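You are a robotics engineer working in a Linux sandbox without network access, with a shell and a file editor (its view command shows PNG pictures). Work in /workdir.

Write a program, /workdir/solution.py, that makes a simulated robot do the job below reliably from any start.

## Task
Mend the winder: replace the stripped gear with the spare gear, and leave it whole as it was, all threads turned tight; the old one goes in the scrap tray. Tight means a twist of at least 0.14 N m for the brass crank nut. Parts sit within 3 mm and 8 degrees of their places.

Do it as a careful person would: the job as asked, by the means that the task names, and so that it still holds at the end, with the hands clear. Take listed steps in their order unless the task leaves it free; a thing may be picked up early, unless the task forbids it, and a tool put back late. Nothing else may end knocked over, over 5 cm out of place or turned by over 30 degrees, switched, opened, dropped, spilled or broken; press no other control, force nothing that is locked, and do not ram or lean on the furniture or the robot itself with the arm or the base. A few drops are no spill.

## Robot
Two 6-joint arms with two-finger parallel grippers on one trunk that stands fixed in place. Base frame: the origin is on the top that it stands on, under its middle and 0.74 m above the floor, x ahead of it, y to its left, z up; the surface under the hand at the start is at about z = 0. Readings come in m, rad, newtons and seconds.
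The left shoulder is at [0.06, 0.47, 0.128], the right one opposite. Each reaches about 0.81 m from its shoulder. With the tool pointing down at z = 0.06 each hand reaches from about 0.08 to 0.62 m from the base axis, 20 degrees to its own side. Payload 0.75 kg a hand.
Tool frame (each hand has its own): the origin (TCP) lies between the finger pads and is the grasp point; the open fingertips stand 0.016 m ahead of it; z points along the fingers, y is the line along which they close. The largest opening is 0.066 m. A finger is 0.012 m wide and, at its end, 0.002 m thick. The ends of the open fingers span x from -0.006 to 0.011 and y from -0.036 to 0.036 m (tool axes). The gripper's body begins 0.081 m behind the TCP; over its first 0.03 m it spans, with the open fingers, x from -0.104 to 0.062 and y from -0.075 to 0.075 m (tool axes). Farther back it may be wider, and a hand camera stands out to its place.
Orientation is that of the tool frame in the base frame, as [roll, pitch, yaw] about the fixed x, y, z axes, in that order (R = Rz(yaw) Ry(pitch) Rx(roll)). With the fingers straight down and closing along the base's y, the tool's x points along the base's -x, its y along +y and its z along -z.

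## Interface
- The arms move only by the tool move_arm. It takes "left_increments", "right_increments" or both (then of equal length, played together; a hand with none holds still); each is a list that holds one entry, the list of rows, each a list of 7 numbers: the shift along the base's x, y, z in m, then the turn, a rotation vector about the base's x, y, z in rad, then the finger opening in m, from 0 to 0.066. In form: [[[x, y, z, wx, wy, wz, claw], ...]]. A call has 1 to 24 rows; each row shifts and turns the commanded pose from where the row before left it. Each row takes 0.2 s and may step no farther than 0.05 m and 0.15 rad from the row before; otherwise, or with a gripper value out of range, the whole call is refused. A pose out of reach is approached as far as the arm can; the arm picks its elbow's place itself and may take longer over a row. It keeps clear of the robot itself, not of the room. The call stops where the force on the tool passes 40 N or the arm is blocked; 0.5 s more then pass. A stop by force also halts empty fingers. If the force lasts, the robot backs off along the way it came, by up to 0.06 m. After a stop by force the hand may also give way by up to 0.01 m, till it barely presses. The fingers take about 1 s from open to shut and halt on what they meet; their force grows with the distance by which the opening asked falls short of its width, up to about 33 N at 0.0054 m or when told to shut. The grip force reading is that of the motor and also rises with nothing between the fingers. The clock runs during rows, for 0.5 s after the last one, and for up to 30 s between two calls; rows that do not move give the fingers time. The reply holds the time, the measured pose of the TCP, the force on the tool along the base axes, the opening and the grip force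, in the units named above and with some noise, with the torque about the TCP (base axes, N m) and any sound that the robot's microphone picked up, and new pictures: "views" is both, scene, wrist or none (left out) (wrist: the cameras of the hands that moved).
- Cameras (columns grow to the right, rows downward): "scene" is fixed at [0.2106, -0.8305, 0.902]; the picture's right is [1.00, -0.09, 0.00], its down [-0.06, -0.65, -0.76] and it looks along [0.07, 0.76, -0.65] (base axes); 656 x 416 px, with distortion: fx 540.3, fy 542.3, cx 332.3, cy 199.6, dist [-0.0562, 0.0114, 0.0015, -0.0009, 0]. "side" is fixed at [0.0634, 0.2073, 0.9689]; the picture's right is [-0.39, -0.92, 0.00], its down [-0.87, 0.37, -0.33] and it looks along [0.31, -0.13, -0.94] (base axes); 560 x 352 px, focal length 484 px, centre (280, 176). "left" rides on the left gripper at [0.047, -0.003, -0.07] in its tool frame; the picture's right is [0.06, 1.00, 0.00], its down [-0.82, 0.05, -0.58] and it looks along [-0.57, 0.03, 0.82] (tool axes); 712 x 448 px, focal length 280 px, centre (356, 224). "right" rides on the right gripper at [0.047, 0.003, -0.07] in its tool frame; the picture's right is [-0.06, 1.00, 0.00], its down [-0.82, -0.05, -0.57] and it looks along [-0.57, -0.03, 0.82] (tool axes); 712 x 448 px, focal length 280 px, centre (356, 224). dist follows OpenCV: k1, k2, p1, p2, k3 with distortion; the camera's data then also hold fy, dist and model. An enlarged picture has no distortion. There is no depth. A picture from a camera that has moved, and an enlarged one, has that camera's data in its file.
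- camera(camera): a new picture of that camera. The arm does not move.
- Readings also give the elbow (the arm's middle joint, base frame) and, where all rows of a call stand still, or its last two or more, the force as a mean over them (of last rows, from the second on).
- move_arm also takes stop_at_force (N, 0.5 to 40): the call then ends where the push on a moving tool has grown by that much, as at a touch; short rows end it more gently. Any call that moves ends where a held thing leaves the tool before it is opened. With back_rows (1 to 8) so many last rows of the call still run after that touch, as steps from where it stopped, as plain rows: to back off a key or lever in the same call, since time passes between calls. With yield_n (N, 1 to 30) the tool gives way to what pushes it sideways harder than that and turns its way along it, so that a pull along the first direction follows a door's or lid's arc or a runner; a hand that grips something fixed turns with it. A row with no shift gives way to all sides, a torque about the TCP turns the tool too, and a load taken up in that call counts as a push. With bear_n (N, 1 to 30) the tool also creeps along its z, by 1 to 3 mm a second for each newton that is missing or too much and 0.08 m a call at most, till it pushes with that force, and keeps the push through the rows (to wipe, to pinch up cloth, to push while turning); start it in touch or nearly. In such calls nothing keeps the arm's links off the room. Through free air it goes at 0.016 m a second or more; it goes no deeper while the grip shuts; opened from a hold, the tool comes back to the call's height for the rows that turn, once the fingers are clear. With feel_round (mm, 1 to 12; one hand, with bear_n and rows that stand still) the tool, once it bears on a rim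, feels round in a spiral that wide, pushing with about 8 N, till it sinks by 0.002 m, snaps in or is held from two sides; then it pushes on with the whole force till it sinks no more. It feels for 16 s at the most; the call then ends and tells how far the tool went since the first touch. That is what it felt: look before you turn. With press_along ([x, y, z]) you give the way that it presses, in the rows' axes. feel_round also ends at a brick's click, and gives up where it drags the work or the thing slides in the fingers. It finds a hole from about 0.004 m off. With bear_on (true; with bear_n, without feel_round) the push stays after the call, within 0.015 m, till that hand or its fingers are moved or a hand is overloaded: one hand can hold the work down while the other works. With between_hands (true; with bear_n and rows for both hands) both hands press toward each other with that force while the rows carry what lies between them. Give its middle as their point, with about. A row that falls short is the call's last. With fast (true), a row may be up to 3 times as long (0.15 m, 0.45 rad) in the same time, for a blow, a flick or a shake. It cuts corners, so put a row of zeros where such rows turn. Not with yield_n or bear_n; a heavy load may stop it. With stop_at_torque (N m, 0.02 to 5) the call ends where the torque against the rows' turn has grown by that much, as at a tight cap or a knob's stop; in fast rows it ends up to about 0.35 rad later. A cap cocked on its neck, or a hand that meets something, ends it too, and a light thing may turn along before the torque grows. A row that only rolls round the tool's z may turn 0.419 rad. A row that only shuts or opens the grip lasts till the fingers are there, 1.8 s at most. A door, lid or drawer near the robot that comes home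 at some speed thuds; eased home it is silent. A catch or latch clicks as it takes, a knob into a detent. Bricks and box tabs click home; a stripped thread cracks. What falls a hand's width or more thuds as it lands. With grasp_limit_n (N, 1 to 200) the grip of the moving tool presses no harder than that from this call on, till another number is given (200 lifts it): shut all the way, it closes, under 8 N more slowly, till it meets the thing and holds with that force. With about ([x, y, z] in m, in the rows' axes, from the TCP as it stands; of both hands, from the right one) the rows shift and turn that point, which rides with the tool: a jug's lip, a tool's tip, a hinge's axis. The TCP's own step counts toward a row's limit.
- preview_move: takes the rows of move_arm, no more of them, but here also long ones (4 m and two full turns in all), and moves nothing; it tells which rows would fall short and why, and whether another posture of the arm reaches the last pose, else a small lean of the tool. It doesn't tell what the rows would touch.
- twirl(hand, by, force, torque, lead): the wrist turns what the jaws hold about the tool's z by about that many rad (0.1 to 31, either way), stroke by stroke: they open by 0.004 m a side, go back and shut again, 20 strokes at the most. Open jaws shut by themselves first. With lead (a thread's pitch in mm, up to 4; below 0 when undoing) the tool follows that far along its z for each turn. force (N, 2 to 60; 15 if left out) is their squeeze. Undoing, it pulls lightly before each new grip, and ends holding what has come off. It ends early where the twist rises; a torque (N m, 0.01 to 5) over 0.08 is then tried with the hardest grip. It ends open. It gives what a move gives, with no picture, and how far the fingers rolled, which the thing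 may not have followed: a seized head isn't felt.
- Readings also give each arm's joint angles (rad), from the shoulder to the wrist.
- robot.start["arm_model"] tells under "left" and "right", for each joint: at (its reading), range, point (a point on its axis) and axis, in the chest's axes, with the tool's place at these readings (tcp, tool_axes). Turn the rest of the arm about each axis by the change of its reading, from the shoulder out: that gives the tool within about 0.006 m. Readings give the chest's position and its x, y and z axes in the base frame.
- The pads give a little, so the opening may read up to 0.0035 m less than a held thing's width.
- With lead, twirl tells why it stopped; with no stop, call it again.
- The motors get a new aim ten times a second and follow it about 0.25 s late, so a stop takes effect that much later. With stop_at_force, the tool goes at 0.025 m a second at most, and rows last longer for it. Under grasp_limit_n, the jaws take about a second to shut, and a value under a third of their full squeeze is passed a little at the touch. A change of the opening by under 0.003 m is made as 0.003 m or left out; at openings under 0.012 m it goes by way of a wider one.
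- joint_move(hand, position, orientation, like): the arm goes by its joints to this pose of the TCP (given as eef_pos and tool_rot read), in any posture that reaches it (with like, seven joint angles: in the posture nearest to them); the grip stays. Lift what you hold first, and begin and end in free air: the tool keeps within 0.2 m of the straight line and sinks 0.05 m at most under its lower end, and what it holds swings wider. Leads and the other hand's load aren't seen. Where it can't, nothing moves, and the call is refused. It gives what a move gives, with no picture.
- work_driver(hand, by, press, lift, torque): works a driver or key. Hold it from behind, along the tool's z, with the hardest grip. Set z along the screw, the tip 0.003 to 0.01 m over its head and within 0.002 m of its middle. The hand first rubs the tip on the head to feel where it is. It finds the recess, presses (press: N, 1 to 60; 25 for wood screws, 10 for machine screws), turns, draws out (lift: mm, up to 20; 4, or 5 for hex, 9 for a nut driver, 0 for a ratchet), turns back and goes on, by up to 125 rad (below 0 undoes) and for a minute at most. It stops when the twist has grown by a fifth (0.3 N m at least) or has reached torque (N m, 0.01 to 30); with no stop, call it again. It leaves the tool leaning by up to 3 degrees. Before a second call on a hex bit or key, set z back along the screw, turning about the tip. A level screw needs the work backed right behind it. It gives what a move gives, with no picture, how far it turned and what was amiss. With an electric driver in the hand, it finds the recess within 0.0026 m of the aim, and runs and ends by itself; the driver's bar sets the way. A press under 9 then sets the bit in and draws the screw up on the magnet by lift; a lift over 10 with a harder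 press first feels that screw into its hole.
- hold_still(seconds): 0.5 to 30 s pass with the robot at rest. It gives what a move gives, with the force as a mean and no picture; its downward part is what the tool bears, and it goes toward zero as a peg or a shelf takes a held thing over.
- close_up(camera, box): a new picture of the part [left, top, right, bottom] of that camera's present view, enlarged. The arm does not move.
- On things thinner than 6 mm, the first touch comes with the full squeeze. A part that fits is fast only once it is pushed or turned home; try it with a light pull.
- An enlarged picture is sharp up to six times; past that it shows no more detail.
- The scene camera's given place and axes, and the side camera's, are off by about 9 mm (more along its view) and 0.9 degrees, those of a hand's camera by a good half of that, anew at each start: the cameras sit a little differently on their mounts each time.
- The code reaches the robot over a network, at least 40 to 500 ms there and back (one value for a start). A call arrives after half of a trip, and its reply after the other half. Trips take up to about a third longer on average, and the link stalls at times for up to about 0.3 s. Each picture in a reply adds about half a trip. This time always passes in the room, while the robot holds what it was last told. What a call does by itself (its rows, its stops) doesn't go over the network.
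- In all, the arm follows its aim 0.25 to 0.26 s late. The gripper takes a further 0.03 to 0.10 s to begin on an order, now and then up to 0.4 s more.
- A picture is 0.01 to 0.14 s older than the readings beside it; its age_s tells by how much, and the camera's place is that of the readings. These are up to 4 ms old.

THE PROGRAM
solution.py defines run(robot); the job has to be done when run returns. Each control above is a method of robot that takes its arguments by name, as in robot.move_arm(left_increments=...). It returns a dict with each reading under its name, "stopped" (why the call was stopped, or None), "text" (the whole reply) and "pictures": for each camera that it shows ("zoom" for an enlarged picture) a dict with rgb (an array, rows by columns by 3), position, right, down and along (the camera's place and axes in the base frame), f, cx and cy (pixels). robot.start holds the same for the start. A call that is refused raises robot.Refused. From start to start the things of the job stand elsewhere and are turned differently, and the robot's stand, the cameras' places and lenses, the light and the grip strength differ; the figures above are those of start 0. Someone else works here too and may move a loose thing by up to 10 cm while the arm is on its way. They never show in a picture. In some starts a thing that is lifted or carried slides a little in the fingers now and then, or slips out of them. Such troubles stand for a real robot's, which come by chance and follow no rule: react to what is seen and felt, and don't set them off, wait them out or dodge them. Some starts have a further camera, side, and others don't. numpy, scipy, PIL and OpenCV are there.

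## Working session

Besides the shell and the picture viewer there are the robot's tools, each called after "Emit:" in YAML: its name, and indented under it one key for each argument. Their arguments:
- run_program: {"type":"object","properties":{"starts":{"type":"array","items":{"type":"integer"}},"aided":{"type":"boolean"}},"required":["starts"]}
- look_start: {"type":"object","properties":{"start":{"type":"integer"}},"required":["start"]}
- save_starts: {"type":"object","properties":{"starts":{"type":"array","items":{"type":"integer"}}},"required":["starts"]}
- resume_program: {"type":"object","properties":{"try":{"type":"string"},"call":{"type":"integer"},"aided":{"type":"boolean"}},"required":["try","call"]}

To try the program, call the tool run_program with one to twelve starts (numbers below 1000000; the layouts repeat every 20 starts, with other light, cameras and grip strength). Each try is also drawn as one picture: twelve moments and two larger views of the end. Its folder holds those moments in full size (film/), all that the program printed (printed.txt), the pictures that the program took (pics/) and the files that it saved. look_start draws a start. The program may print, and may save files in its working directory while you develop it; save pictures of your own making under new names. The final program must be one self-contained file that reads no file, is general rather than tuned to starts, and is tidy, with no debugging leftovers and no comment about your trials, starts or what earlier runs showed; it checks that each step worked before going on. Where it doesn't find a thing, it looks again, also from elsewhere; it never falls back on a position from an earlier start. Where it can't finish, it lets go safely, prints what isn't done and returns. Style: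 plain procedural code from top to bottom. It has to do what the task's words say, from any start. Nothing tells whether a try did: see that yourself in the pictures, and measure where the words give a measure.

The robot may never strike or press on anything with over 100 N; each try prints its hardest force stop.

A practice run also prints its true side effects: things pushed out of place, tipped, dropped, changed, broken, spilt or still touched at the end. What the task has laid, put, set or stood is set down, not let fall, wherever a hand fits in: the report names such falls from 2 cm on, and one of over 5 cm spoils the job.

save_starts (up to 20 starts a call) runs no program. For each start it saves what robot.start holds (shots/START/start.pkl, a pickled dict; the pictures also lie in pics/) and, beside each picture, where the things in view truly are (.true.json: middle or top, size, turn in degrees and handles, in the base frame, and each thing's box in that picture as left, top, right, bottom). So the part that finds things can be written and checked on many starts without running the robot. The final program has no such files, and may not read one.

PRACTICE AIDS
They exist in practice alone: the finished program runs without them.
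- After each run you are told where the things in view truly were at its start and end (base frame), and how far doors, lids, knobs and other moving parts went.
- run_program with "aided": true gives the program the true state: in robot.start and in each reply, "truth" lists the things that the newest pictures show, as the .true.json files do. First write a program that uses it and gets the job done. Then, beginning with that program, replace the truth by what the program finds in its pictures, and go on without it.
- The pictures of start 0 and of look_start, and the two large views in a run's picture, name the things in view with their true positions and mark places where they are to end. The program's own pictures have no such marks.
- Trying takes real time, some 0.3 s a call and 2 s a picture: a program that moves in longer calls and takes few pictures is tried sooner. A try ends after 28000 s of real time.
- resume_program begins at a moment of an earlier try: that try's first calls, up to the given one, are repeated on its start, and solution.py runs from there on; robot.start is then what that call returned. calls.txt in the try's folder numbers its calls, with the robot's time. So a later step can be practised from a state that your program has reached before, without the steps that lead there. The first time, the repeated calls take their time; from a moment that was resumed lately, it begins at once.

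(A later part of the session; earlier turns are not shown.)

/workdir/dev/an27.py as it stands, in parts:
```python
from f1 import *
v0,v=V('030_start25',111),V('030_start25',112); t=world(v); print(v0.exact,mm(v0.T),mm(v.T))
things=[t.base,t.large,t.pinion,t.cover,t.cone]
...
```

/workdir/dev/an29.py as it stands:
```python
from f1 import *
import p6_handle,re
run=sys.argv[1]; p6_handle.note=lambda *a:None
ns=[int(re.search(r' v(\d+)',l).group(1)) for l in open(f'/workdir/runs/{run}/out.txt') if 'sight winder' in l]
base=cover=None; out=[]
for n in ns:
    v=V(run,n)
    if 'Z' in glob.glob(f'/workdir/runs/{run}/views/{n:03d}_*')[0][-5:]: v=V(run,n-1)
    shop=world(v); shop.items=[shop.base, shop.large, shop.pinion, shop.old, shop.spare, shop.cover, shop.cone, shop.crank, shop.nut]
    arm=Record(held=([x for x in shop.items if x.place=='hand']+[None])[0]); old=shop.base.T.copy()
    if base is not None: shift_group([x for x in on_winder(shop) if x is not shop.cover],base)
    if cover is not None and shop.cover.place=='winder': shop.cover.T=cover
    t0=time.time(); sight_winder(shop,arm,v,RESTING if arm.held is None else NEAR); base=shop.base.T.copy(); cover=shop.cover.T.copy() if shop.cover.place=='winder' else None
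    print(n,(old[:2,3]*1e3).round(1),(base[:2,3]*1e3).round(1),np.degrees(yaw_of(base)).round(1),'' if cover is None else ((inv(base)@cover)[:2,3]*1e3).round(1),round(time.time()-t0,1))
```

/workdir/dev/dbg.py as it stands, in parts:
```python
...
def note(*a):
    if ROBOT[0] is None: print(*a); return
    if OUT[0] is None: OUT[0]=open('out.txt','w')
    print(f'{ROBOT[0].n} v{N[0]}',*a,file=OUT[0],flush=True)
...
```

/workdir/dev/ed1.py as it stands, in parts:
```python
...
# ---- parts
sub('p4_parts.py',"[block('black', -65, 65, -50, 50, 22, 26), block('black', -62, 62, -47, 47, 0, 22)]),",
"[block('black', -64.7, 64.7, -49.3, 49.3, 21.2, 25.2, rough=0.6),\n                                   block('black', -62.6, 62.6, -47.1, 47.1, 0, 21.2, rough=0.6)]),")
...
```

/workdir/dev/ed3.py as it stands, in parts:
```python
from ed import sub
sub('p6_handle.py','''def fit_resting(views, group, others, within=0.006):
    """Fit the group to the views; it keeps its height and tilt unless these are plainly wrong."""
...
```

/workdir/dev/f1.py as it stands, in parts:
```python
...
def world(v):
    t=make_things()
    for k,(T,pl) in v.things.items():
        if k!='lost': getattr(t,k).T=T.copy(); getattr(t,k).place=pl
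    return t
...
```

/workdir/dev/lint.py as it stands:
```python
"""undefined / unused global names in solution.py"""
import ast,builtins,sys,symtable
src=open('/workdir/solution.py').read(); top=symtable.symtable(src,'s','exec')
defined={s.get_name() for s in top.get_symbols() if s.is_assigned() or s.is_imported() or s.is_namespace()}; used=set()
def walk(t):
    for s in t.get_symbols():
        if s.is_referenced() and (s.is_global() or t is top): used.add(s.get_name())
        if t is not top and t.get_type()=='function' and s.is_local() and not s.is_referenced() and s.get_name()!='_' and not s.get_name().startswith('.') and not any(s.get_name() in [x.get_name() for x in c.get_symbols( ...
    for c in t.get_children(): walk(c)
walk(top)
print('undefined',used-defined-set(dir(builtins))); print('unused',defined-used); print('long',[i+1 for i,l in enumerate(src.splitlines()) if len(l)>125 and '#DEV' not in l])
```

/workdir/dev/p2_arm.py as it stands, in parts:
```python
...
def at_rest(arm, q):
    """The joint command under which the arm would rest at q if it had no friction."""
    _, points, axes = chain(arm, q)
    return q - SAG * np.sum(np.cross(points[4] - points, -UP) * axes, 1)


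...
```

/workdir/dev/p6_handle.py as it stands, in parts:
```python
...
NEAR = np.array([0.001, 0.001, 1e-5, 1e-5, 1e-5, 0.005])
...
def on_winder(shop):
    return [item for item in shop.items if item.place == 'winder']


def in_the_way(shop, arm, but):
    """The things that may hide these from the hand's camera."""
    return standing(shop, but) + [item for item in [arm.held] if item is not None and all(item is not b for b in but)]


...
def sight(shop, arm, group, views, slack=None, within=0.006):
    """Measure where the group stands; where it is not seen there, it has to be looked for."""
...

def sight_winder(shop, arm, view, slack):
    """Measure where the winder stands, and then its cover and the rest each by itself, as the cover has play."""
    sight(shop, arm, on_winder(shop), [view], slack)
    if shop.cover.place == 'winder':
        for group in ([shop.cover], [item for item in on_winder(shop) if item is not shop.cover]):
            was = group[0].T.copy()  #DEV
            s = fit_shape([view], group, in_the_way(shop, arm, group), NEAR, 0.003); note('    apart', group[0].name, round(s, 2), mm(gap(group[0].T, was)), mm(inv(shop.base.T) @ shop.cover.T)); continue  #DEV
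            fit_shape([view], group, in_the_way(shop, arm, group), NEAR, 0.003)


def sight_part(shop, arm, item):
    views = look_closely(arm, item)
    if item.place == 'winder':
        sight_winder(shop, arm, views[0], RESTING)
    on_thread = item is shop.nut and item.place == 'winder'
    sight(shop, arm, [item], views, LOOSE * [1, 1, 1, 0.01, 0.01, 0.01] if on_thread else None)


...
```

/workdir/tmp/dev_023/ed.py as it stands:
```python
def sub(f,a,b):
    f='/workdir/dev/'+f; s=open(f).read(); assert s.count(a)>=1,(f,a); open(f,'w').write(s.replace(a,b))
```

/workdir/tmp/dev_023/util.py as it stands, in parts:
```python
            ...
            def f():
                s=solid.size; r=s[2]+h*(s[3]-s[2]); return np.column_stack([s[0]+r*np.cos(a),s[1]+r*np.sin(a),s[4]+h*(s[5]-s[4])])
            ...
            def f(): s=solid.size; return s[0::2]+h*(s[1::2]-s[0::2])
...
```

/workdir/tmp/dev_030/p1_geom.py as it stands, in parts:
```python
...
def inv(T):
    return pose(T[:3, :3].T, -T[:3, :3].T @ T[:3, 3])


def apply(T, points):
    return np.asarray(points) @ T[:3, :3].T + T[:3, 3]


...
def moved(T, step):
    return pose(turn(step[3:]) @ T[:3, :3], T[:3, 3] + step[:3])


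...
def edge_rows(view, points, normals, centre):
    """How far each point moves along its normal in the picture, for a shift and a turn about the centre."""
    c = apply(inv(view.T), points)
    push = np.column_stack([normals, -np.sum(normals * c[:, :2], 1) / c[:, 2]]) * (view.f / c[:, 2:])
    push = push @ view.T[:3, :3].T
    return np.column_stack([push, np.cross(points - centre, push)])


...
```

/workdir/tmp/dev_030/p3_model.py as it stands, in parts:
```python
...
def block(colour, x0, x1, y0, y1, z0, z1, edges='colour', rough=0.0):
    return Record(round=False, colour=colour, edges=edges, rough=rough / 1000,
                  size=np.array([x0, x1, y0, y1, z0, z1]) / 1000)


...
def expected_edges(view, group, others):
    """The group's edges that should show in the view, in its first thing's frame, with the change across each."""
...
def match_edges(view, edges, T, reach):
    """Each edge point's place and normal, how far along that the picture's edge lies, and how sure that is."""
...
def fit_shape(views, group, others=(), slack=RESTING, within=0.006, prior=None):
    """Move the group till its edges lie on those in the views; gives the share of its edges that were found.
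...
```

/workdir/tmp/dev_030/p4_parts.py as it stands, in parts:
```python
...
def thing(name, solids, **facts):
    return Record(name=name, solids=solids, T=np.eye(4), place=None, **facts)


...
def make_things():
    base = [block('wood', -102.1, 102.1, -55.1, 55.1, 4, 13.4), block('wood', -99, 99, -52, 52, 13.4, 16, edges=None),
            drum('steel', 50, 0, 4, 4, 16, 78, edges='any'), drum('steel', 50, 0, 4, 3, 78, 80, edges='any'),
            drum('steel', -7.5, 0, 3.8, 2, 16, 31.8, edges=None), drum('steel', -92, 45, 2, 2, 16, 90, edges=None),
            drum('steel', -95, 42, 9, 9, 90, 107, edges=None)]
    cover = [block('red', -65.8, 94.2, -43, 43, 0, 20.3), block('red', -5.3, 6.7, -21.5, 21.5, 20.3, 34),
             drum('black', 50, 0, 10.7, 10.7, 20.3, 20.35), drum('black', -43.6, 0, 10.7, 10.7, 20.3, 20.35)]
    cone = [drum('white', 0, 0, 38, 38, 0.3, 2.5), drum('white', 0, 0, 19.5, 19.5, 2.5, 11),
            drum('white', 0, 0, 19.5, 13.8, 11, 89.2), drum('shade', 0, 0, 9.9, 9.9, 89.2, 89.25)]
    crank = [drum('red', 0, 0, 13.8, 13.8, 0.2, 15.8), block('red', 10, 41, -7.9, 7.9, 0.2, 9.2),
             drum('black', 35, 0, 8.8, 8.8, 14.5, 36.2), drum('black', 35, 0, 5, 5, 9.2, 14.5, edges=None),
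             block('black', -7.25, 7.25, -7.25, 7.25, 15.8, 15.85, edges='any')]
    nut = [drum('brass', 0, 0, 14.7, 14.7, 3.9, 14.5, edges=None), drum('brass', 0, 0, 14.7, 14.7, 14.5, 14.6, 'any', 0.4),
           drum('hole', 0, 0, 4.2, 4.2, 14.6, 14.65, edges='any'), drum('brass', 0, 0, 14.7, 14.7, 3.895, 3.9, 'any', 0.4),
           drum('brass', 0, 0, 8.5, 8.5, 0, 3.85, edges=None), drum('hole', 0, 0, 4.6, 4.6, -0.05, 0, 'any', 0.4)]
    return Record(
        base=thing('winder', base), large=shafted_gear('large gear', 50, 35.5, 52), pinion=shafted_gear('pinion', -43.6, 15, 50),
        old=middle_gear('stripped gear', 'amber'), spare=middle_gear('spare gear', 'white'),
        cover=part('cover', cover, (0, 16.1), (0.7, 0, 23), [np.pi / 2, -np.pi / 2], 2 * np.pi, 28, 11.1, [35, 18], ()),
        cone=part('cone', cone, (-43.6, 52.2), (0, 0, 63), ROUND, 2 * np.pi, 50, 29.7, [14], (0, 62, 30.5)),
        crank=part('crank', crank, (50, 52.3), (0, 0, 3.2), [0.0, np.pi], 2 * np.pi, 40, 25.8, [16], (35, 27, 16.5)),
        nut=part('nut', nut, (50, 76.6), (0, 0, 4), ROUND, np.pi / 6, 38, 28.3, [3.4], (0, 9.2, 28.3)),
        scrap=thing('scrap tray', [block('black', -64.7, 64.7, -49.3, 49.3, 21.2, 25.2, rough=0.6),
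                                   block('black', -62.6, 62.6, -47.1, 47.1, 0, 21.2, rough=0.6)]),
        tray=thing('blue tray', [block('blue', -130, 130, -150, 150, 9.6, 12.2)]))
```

```bash
cd /workdir/dev; cat > an30.py <<'EOF'
from f1 import *
import re
# residual of the plate's edges against the angle of sight, about a common pose
R=[]
for run,lo,hi in (('030_start25',38,134),('030_start33',38,112),('030_start29',38,112),('030_start22',38,120),('030_start27',38,90)):
    fs=[f for f in sorted(glob.glob(f'/workdir/runs/{run}/views/*.pkl')) if 'Z' not in f[-5:] and lo<=int(f.split('/')[-1][:3])<=hi]
    vs=[v for v in map(loadview,fs) if v.exact]; W=[world(v) for v in vs]
    plate=thing('plate',W[0].base.solids[:2]); plate.T=W[0].base.T.copy()
    for it in range(3):
        H=np.diag([1e2,1e2,1e12,1e12,1e12,1.]); g=np.zeros(6); rows=[]
        for v,t in zip(vs,W):
            e=expected_edges(v,[plate],[x for x in vars(t).values() if x.place in('winder','hand','bench') and x is not t.base and x is not t.tray])
            if len(e.points)<10: continue
            P,N,off,sure=match_edges(v,e,plate.T,5); J=edge_rows(v,P,N,plate.T[:3,3]); w=sure/(1+off**2)**2
            H+=J.T@(J*w[:,None]); g+=J.T@(w*off)
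            eye=apply(inv(plate.T),v.T[:3,3]); ax=np.where(np.abs(e.tangents[:,1])>.9,0,np.where(np.abs(e.tangents[:,0])>.9,1,-1))
            for p,a,o,s,j in zip(e.points,ax,off,sure,J):
                if a<0 or s<.8: continue
                out=np.sign(p[a]); per=(j[:3]@plate.T[:3,a])*out
                th=np.degrees(np.arctan2((p[a]-eye[a])*out,eye[2]-p[2]))
                rows.append((a,out,p[2]*1e3,th,o/per*1e3))
        plate.T=moved(plate.T,np.linalg.solve(H,g))
    print(run,len(vs),mm(plate.T)); R+=rows
R=np.array(R)
for a in (0,1):
  for out in (1,-1):
    for z in (4,13.4):
        m=(R[:,0]==a)&(R[:,1]==out)&(abs(R[:,2]-z)<.1); s=''
        for t in range(-60,70,10):
            k=m&(abs(R[:,3]-t)<=5)
            if k.sum()>40: s+=f' {t}:{np.median(R[k,4]):+.2f}({k.sum()})'
        print('xy'[a],out,z,s)
EOF
python3 an30.py
```

```text
030_start25 57 [188.9 92.0 0.0 | -0.0 0.0 -99.9]
030_start33 44 [222.5 105.7 0.0 | -0.0 -0.0 -78.1]
030_start29 42 [369.7 133.4 0.0 | -0.0 -0.0 -77.4]
030_start22 48 [397.6 144.1 0.0 | -0.0 -0.0 -87.6]
030_start27 29 [213.9 -83.2 0.0 | 0.0 0.0 -135.0]
x 1 4  -40:-0.07(95) -30:-0.03(72) -20:-4.43(51) -10:-0.01(124)
x 1 13.4  0:+0.16(51) 30:+0.15(55) 40:+0.54(83) 50:+0.96(109)
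x -1 4  -60:+0.92(58)
x -1 13.4  0:-0.18(202) 10:-0.24(279) 20:-0.18(206) 30:+0.10(411) 40:+0.40(731) 50:+0.76(160)
y 1 4  -40:-0.07(56) -30:+0.09(61) -20:+0.01(101) -10:-0.17(51)
y 1 13.4  0:+0.00(449) 10:-0.01(631) 20:+0.05(2298) 30:+0.16(711) 40:+0.76(75)
y -1 4  -40:-0.24(101) -30:-0.16(340) -20:-0.11(52)
y -1 13.4  0:+0.02(1242) 10:+0.02(1020) 20:+0.07(1599) 30:+0.14(384)
```

```bash
cd /workdir/dev; cat > /tmp/e.py <<'EOF'
from ed import sub
sub('p4_parts.py',"""    base = [block('wood', -102.1, 102.1, -55.1, 55.1, 4, 13.4), block('wood', -99, 99, -52, 52, 13.4, 16, edges=None),
""","""    base = [block('wood', -102.1, 102.1, -55.1, 55.1, 4, 13.4), block('wood', -101.55, 101.55, -54.55, 54.55, 13.4, 14.6),
            block('wood', -99, 99, -52, 52, 14.6, 16, edges=None),
""")
EOF
PYTHONPATH=. python3 /tmp/e.py; sed -i 's/solids\[:2\]/solids[:3]/; s/for z in (4,13.4)/for z in (13.4,14.6)/' an30.py; python3 an30.py | tail -8; python3 an29.py 030_start25 | tail -19 | head -12;  python3 an29.py 030_start32 | sed -n '17,30p'
```

```text
x 1 13.4  0:+0.04(50)
x 1 14.6  30:-0.09(54) 40:+0.01(78) 50:+0.06(498) 60:+0.51(156)
x -1 13.4  0:-0.06(202) 10:-0.12(253) 20:-0.15(51)
x -1 14.6  20:+0.07(151) 30:+0.03(408) 40:+0.02(730) 50:+0.17(209) 60:+0.45(90)
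y 1 13.4  0:+0.02(450) 10:+0.01(577) 20:-0.09(172)
y 1 14.6  10:+0.06(71) 20:+0.14(2179) 30:+0.01(665) 40:+0.09(125) 50:+0.21(74)
y -1 13.4  0:+0.01(1242) 10:+0.01(1018) 20:+0.03(505)
y -1 14.6  10:+0.45(45) 20:+0.20(1085) 30:+0.10(413)
84 [188.7  91.4] [188.7  91.8] -99.9  0.2
88 [188.7  91.3] [188.8  92.1] -99.9  0.2
91 [188.9  92.4] [188.8  92.1] -99.9  0.1
93 [189.   92.8] [188.5  91.8] -99.9  0.1
95 [188.6  92.5] [188.8  91.9] -99.9  0.1
98 [188.9  92.6] [188.9  91.9] -99.8 [-1.2 -0.8] 0.4
99 [188.5  94.1] [188.8  91.7] -100.0 [-1.1 -0.9] 0.3
106 [188.7  92. ] [188.7  91.8] -99.9 [-1.2 -0.9] 0.4
110 [188.8  93.6] [188.9  92.8] -99.9 [-0.1 -0.7] 0.5
111 [188.8  92.9] [188.9  91.6] -100.0 [-1. -1.] 0.4
118 [188.2  93.6] [188.9  91.3] -99.9 [-0.9 -1. ] 0.3
120 [188.3  93.5] [188.9  91.3] -99.9 [-1. -1.] 0.3
85 [317.4  98.6] [317.7  98.6] -97.5 [ 1.1 -0. ] 0.7
86 [317.7  97.8] [317.9  98.3] -97.5 [ 1.1 -0.1] 0.5
93 [317.9  97.8] [317.7  98.7] -97.5 [ 1.2 -0.2] 0.5
97 [317.6  97.7] [317.5  97.5] -97.5 [ 0.7 -0.3] 0.5
98 [317.5  97.5] [318.  98.] -97.6 [ 0.3 -0.5] 0.5
105 [317.9  97.9] [318.1  97.4] -97.6 [ 0.3 -0.6] 0.5
109 [317.9  97.3] [318.   97.7] -97.6 [ 0.  -0.5] 0.6
115 [317.8  97.9] [318.   96.8] -97.6 [-0.  -0.5] 0.6
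117 [317.8  96.9] [318.   96.8] -97.7 [-0.  -0.5] 0.5
127 [317.8  96.9] [318.   96.8] -97.6 [-0.  -0.6] 0.5
131 [317.8  96.8] [318.1  98.2] -97.4 [ 0.6 -0.6] 0.6
133 [317.9  98. ] [317.9  97.9] -97.6 [-0.2 -0.5] 0.7
135 [318.   97.9] [318.   97.9] -97.6 [-0.2 -0.2] 0.9
137 [318.1  98. ] [318.   97.9] -97.6 [-0.1 -0.2] 0.9
```

```bash
cd /workdir/dev; cat > /tmp/e.py <<'EOF'
from ed import sub
import re
t=open('p6_handle.py').read()
a=t.index('def sight_winder'); b=t.index('def sight_part')
t=t[:a]+'''def sight_winder(shop, arm, view, slack):
    """Measure where the winder stands, and then its cover and its base each by itself, as the cover has play."""
    sight(shop, arm, on_winder(shop), [view], slack)
    for item in (shop.cover, shop.base) if shop.cover.place == 'winder' else ():
        fit_shape([view], [item], in_the_way(shop, arm, [item]), NEAR, 0.003)
    note('    apart', mm(shop.base.T), mm(inv(shop.base.T) @ shop.cover.T), mm(inv(shop.base.T) @ shop.large.T))  #DEV


'''+t[b:]
open('p6_handle.py','w').write(t)
EOF
PYTHONPATH=. python3 /tmp/e.py; sed -i 's/shift_group(\[x for x in on_winder(shop) if x is not shop.cover\],base)/shop.base.T=base/' an29.py; python3 an29.py 030_start25 | tail -14 | head -7;  python3 an29.py 030_start32 | sed -n '17,30p'
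```

```text
98 [188.9  92.6] [188.8  91.8] -99.9 [-1.3 -0.7] 0.4
99 [188.5  94.1] [188.8  91.6] -100.0 [-1.1 -0.9] 0.3
106 [188.7  92. ] [188.7  91.8] -99.9 [-1.2 -0.9] 0.3
110 [188.8  93.6] [188.8  91.3] -99.9 [-1.5 -0.8] 0.4
111 [188.8  92.9] [188.9  91.2] -100.0 [-1.4 -1. ] 0.3
118 [188.2  93.6] [188.9  91.1] -100.0 [-1.3 -1. ] 0.3
120 [188.3  93.5] [188.9  91.1] -99.9 [-1.4 -1. ] 0.3
85 [317.4  98.6] [317.8  98.6] -97.4 [ 1.1 -0.2] 0.6
86 [317.7  97.8] [318.   98.3] -97.5 [ 1.  -0.2] 0.4
93 [317.9  97.8] [317.7  98.7] -97.5 [ 1.3 -0.2] 0.4
97 [317.6  97.7] [317.6  98.9] -97.4 [ 1.6 -0.1] 0.5
98 [317.5  97.5] [317.9  98.7] -97.5 [ 1.  -0.4] 0.5
105 [317.9  97.9] [318.2  98.1] -97.5 [ 1.1 -0.6] 0.4
109 [317.9  97.3] [318.2  98.4] -97.5 [ 0.7 -0.6] 0.5
115 [317.8  97.9] [318.1  97.4] -97.5 [ 0.7 -0.5] 0.4
117 [317.8  96.9] [318.1  97.4] -97.5 [ 0.7 -0.5] 0.4
127 [317.8  96.9] [318.1  97.4] -97.4 [ 0.8 -0.6] 0.4
131 [317.8  96.8] [318.1  98.7] -97.3 [ 1.  -0.5] 0.4
133 [317.9  98. ] [318.1  98.3] -97.6 [ 0.3 -0.5] 0.6
135 [318.   97.9] [318.   98.1] -97.5 [ 0.1 -0.1] 0.7
137 [318.1  98. ] [318.  98.] -97.5 [-0.  -0.1] 0.7
```

```bash
cd /workdir/dev; python3 build.py dev; python3 lint.py | tail -3
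```

```text
1790 lines
undefined set()
unused {'restore'}
long [787, 999, 1756]
```

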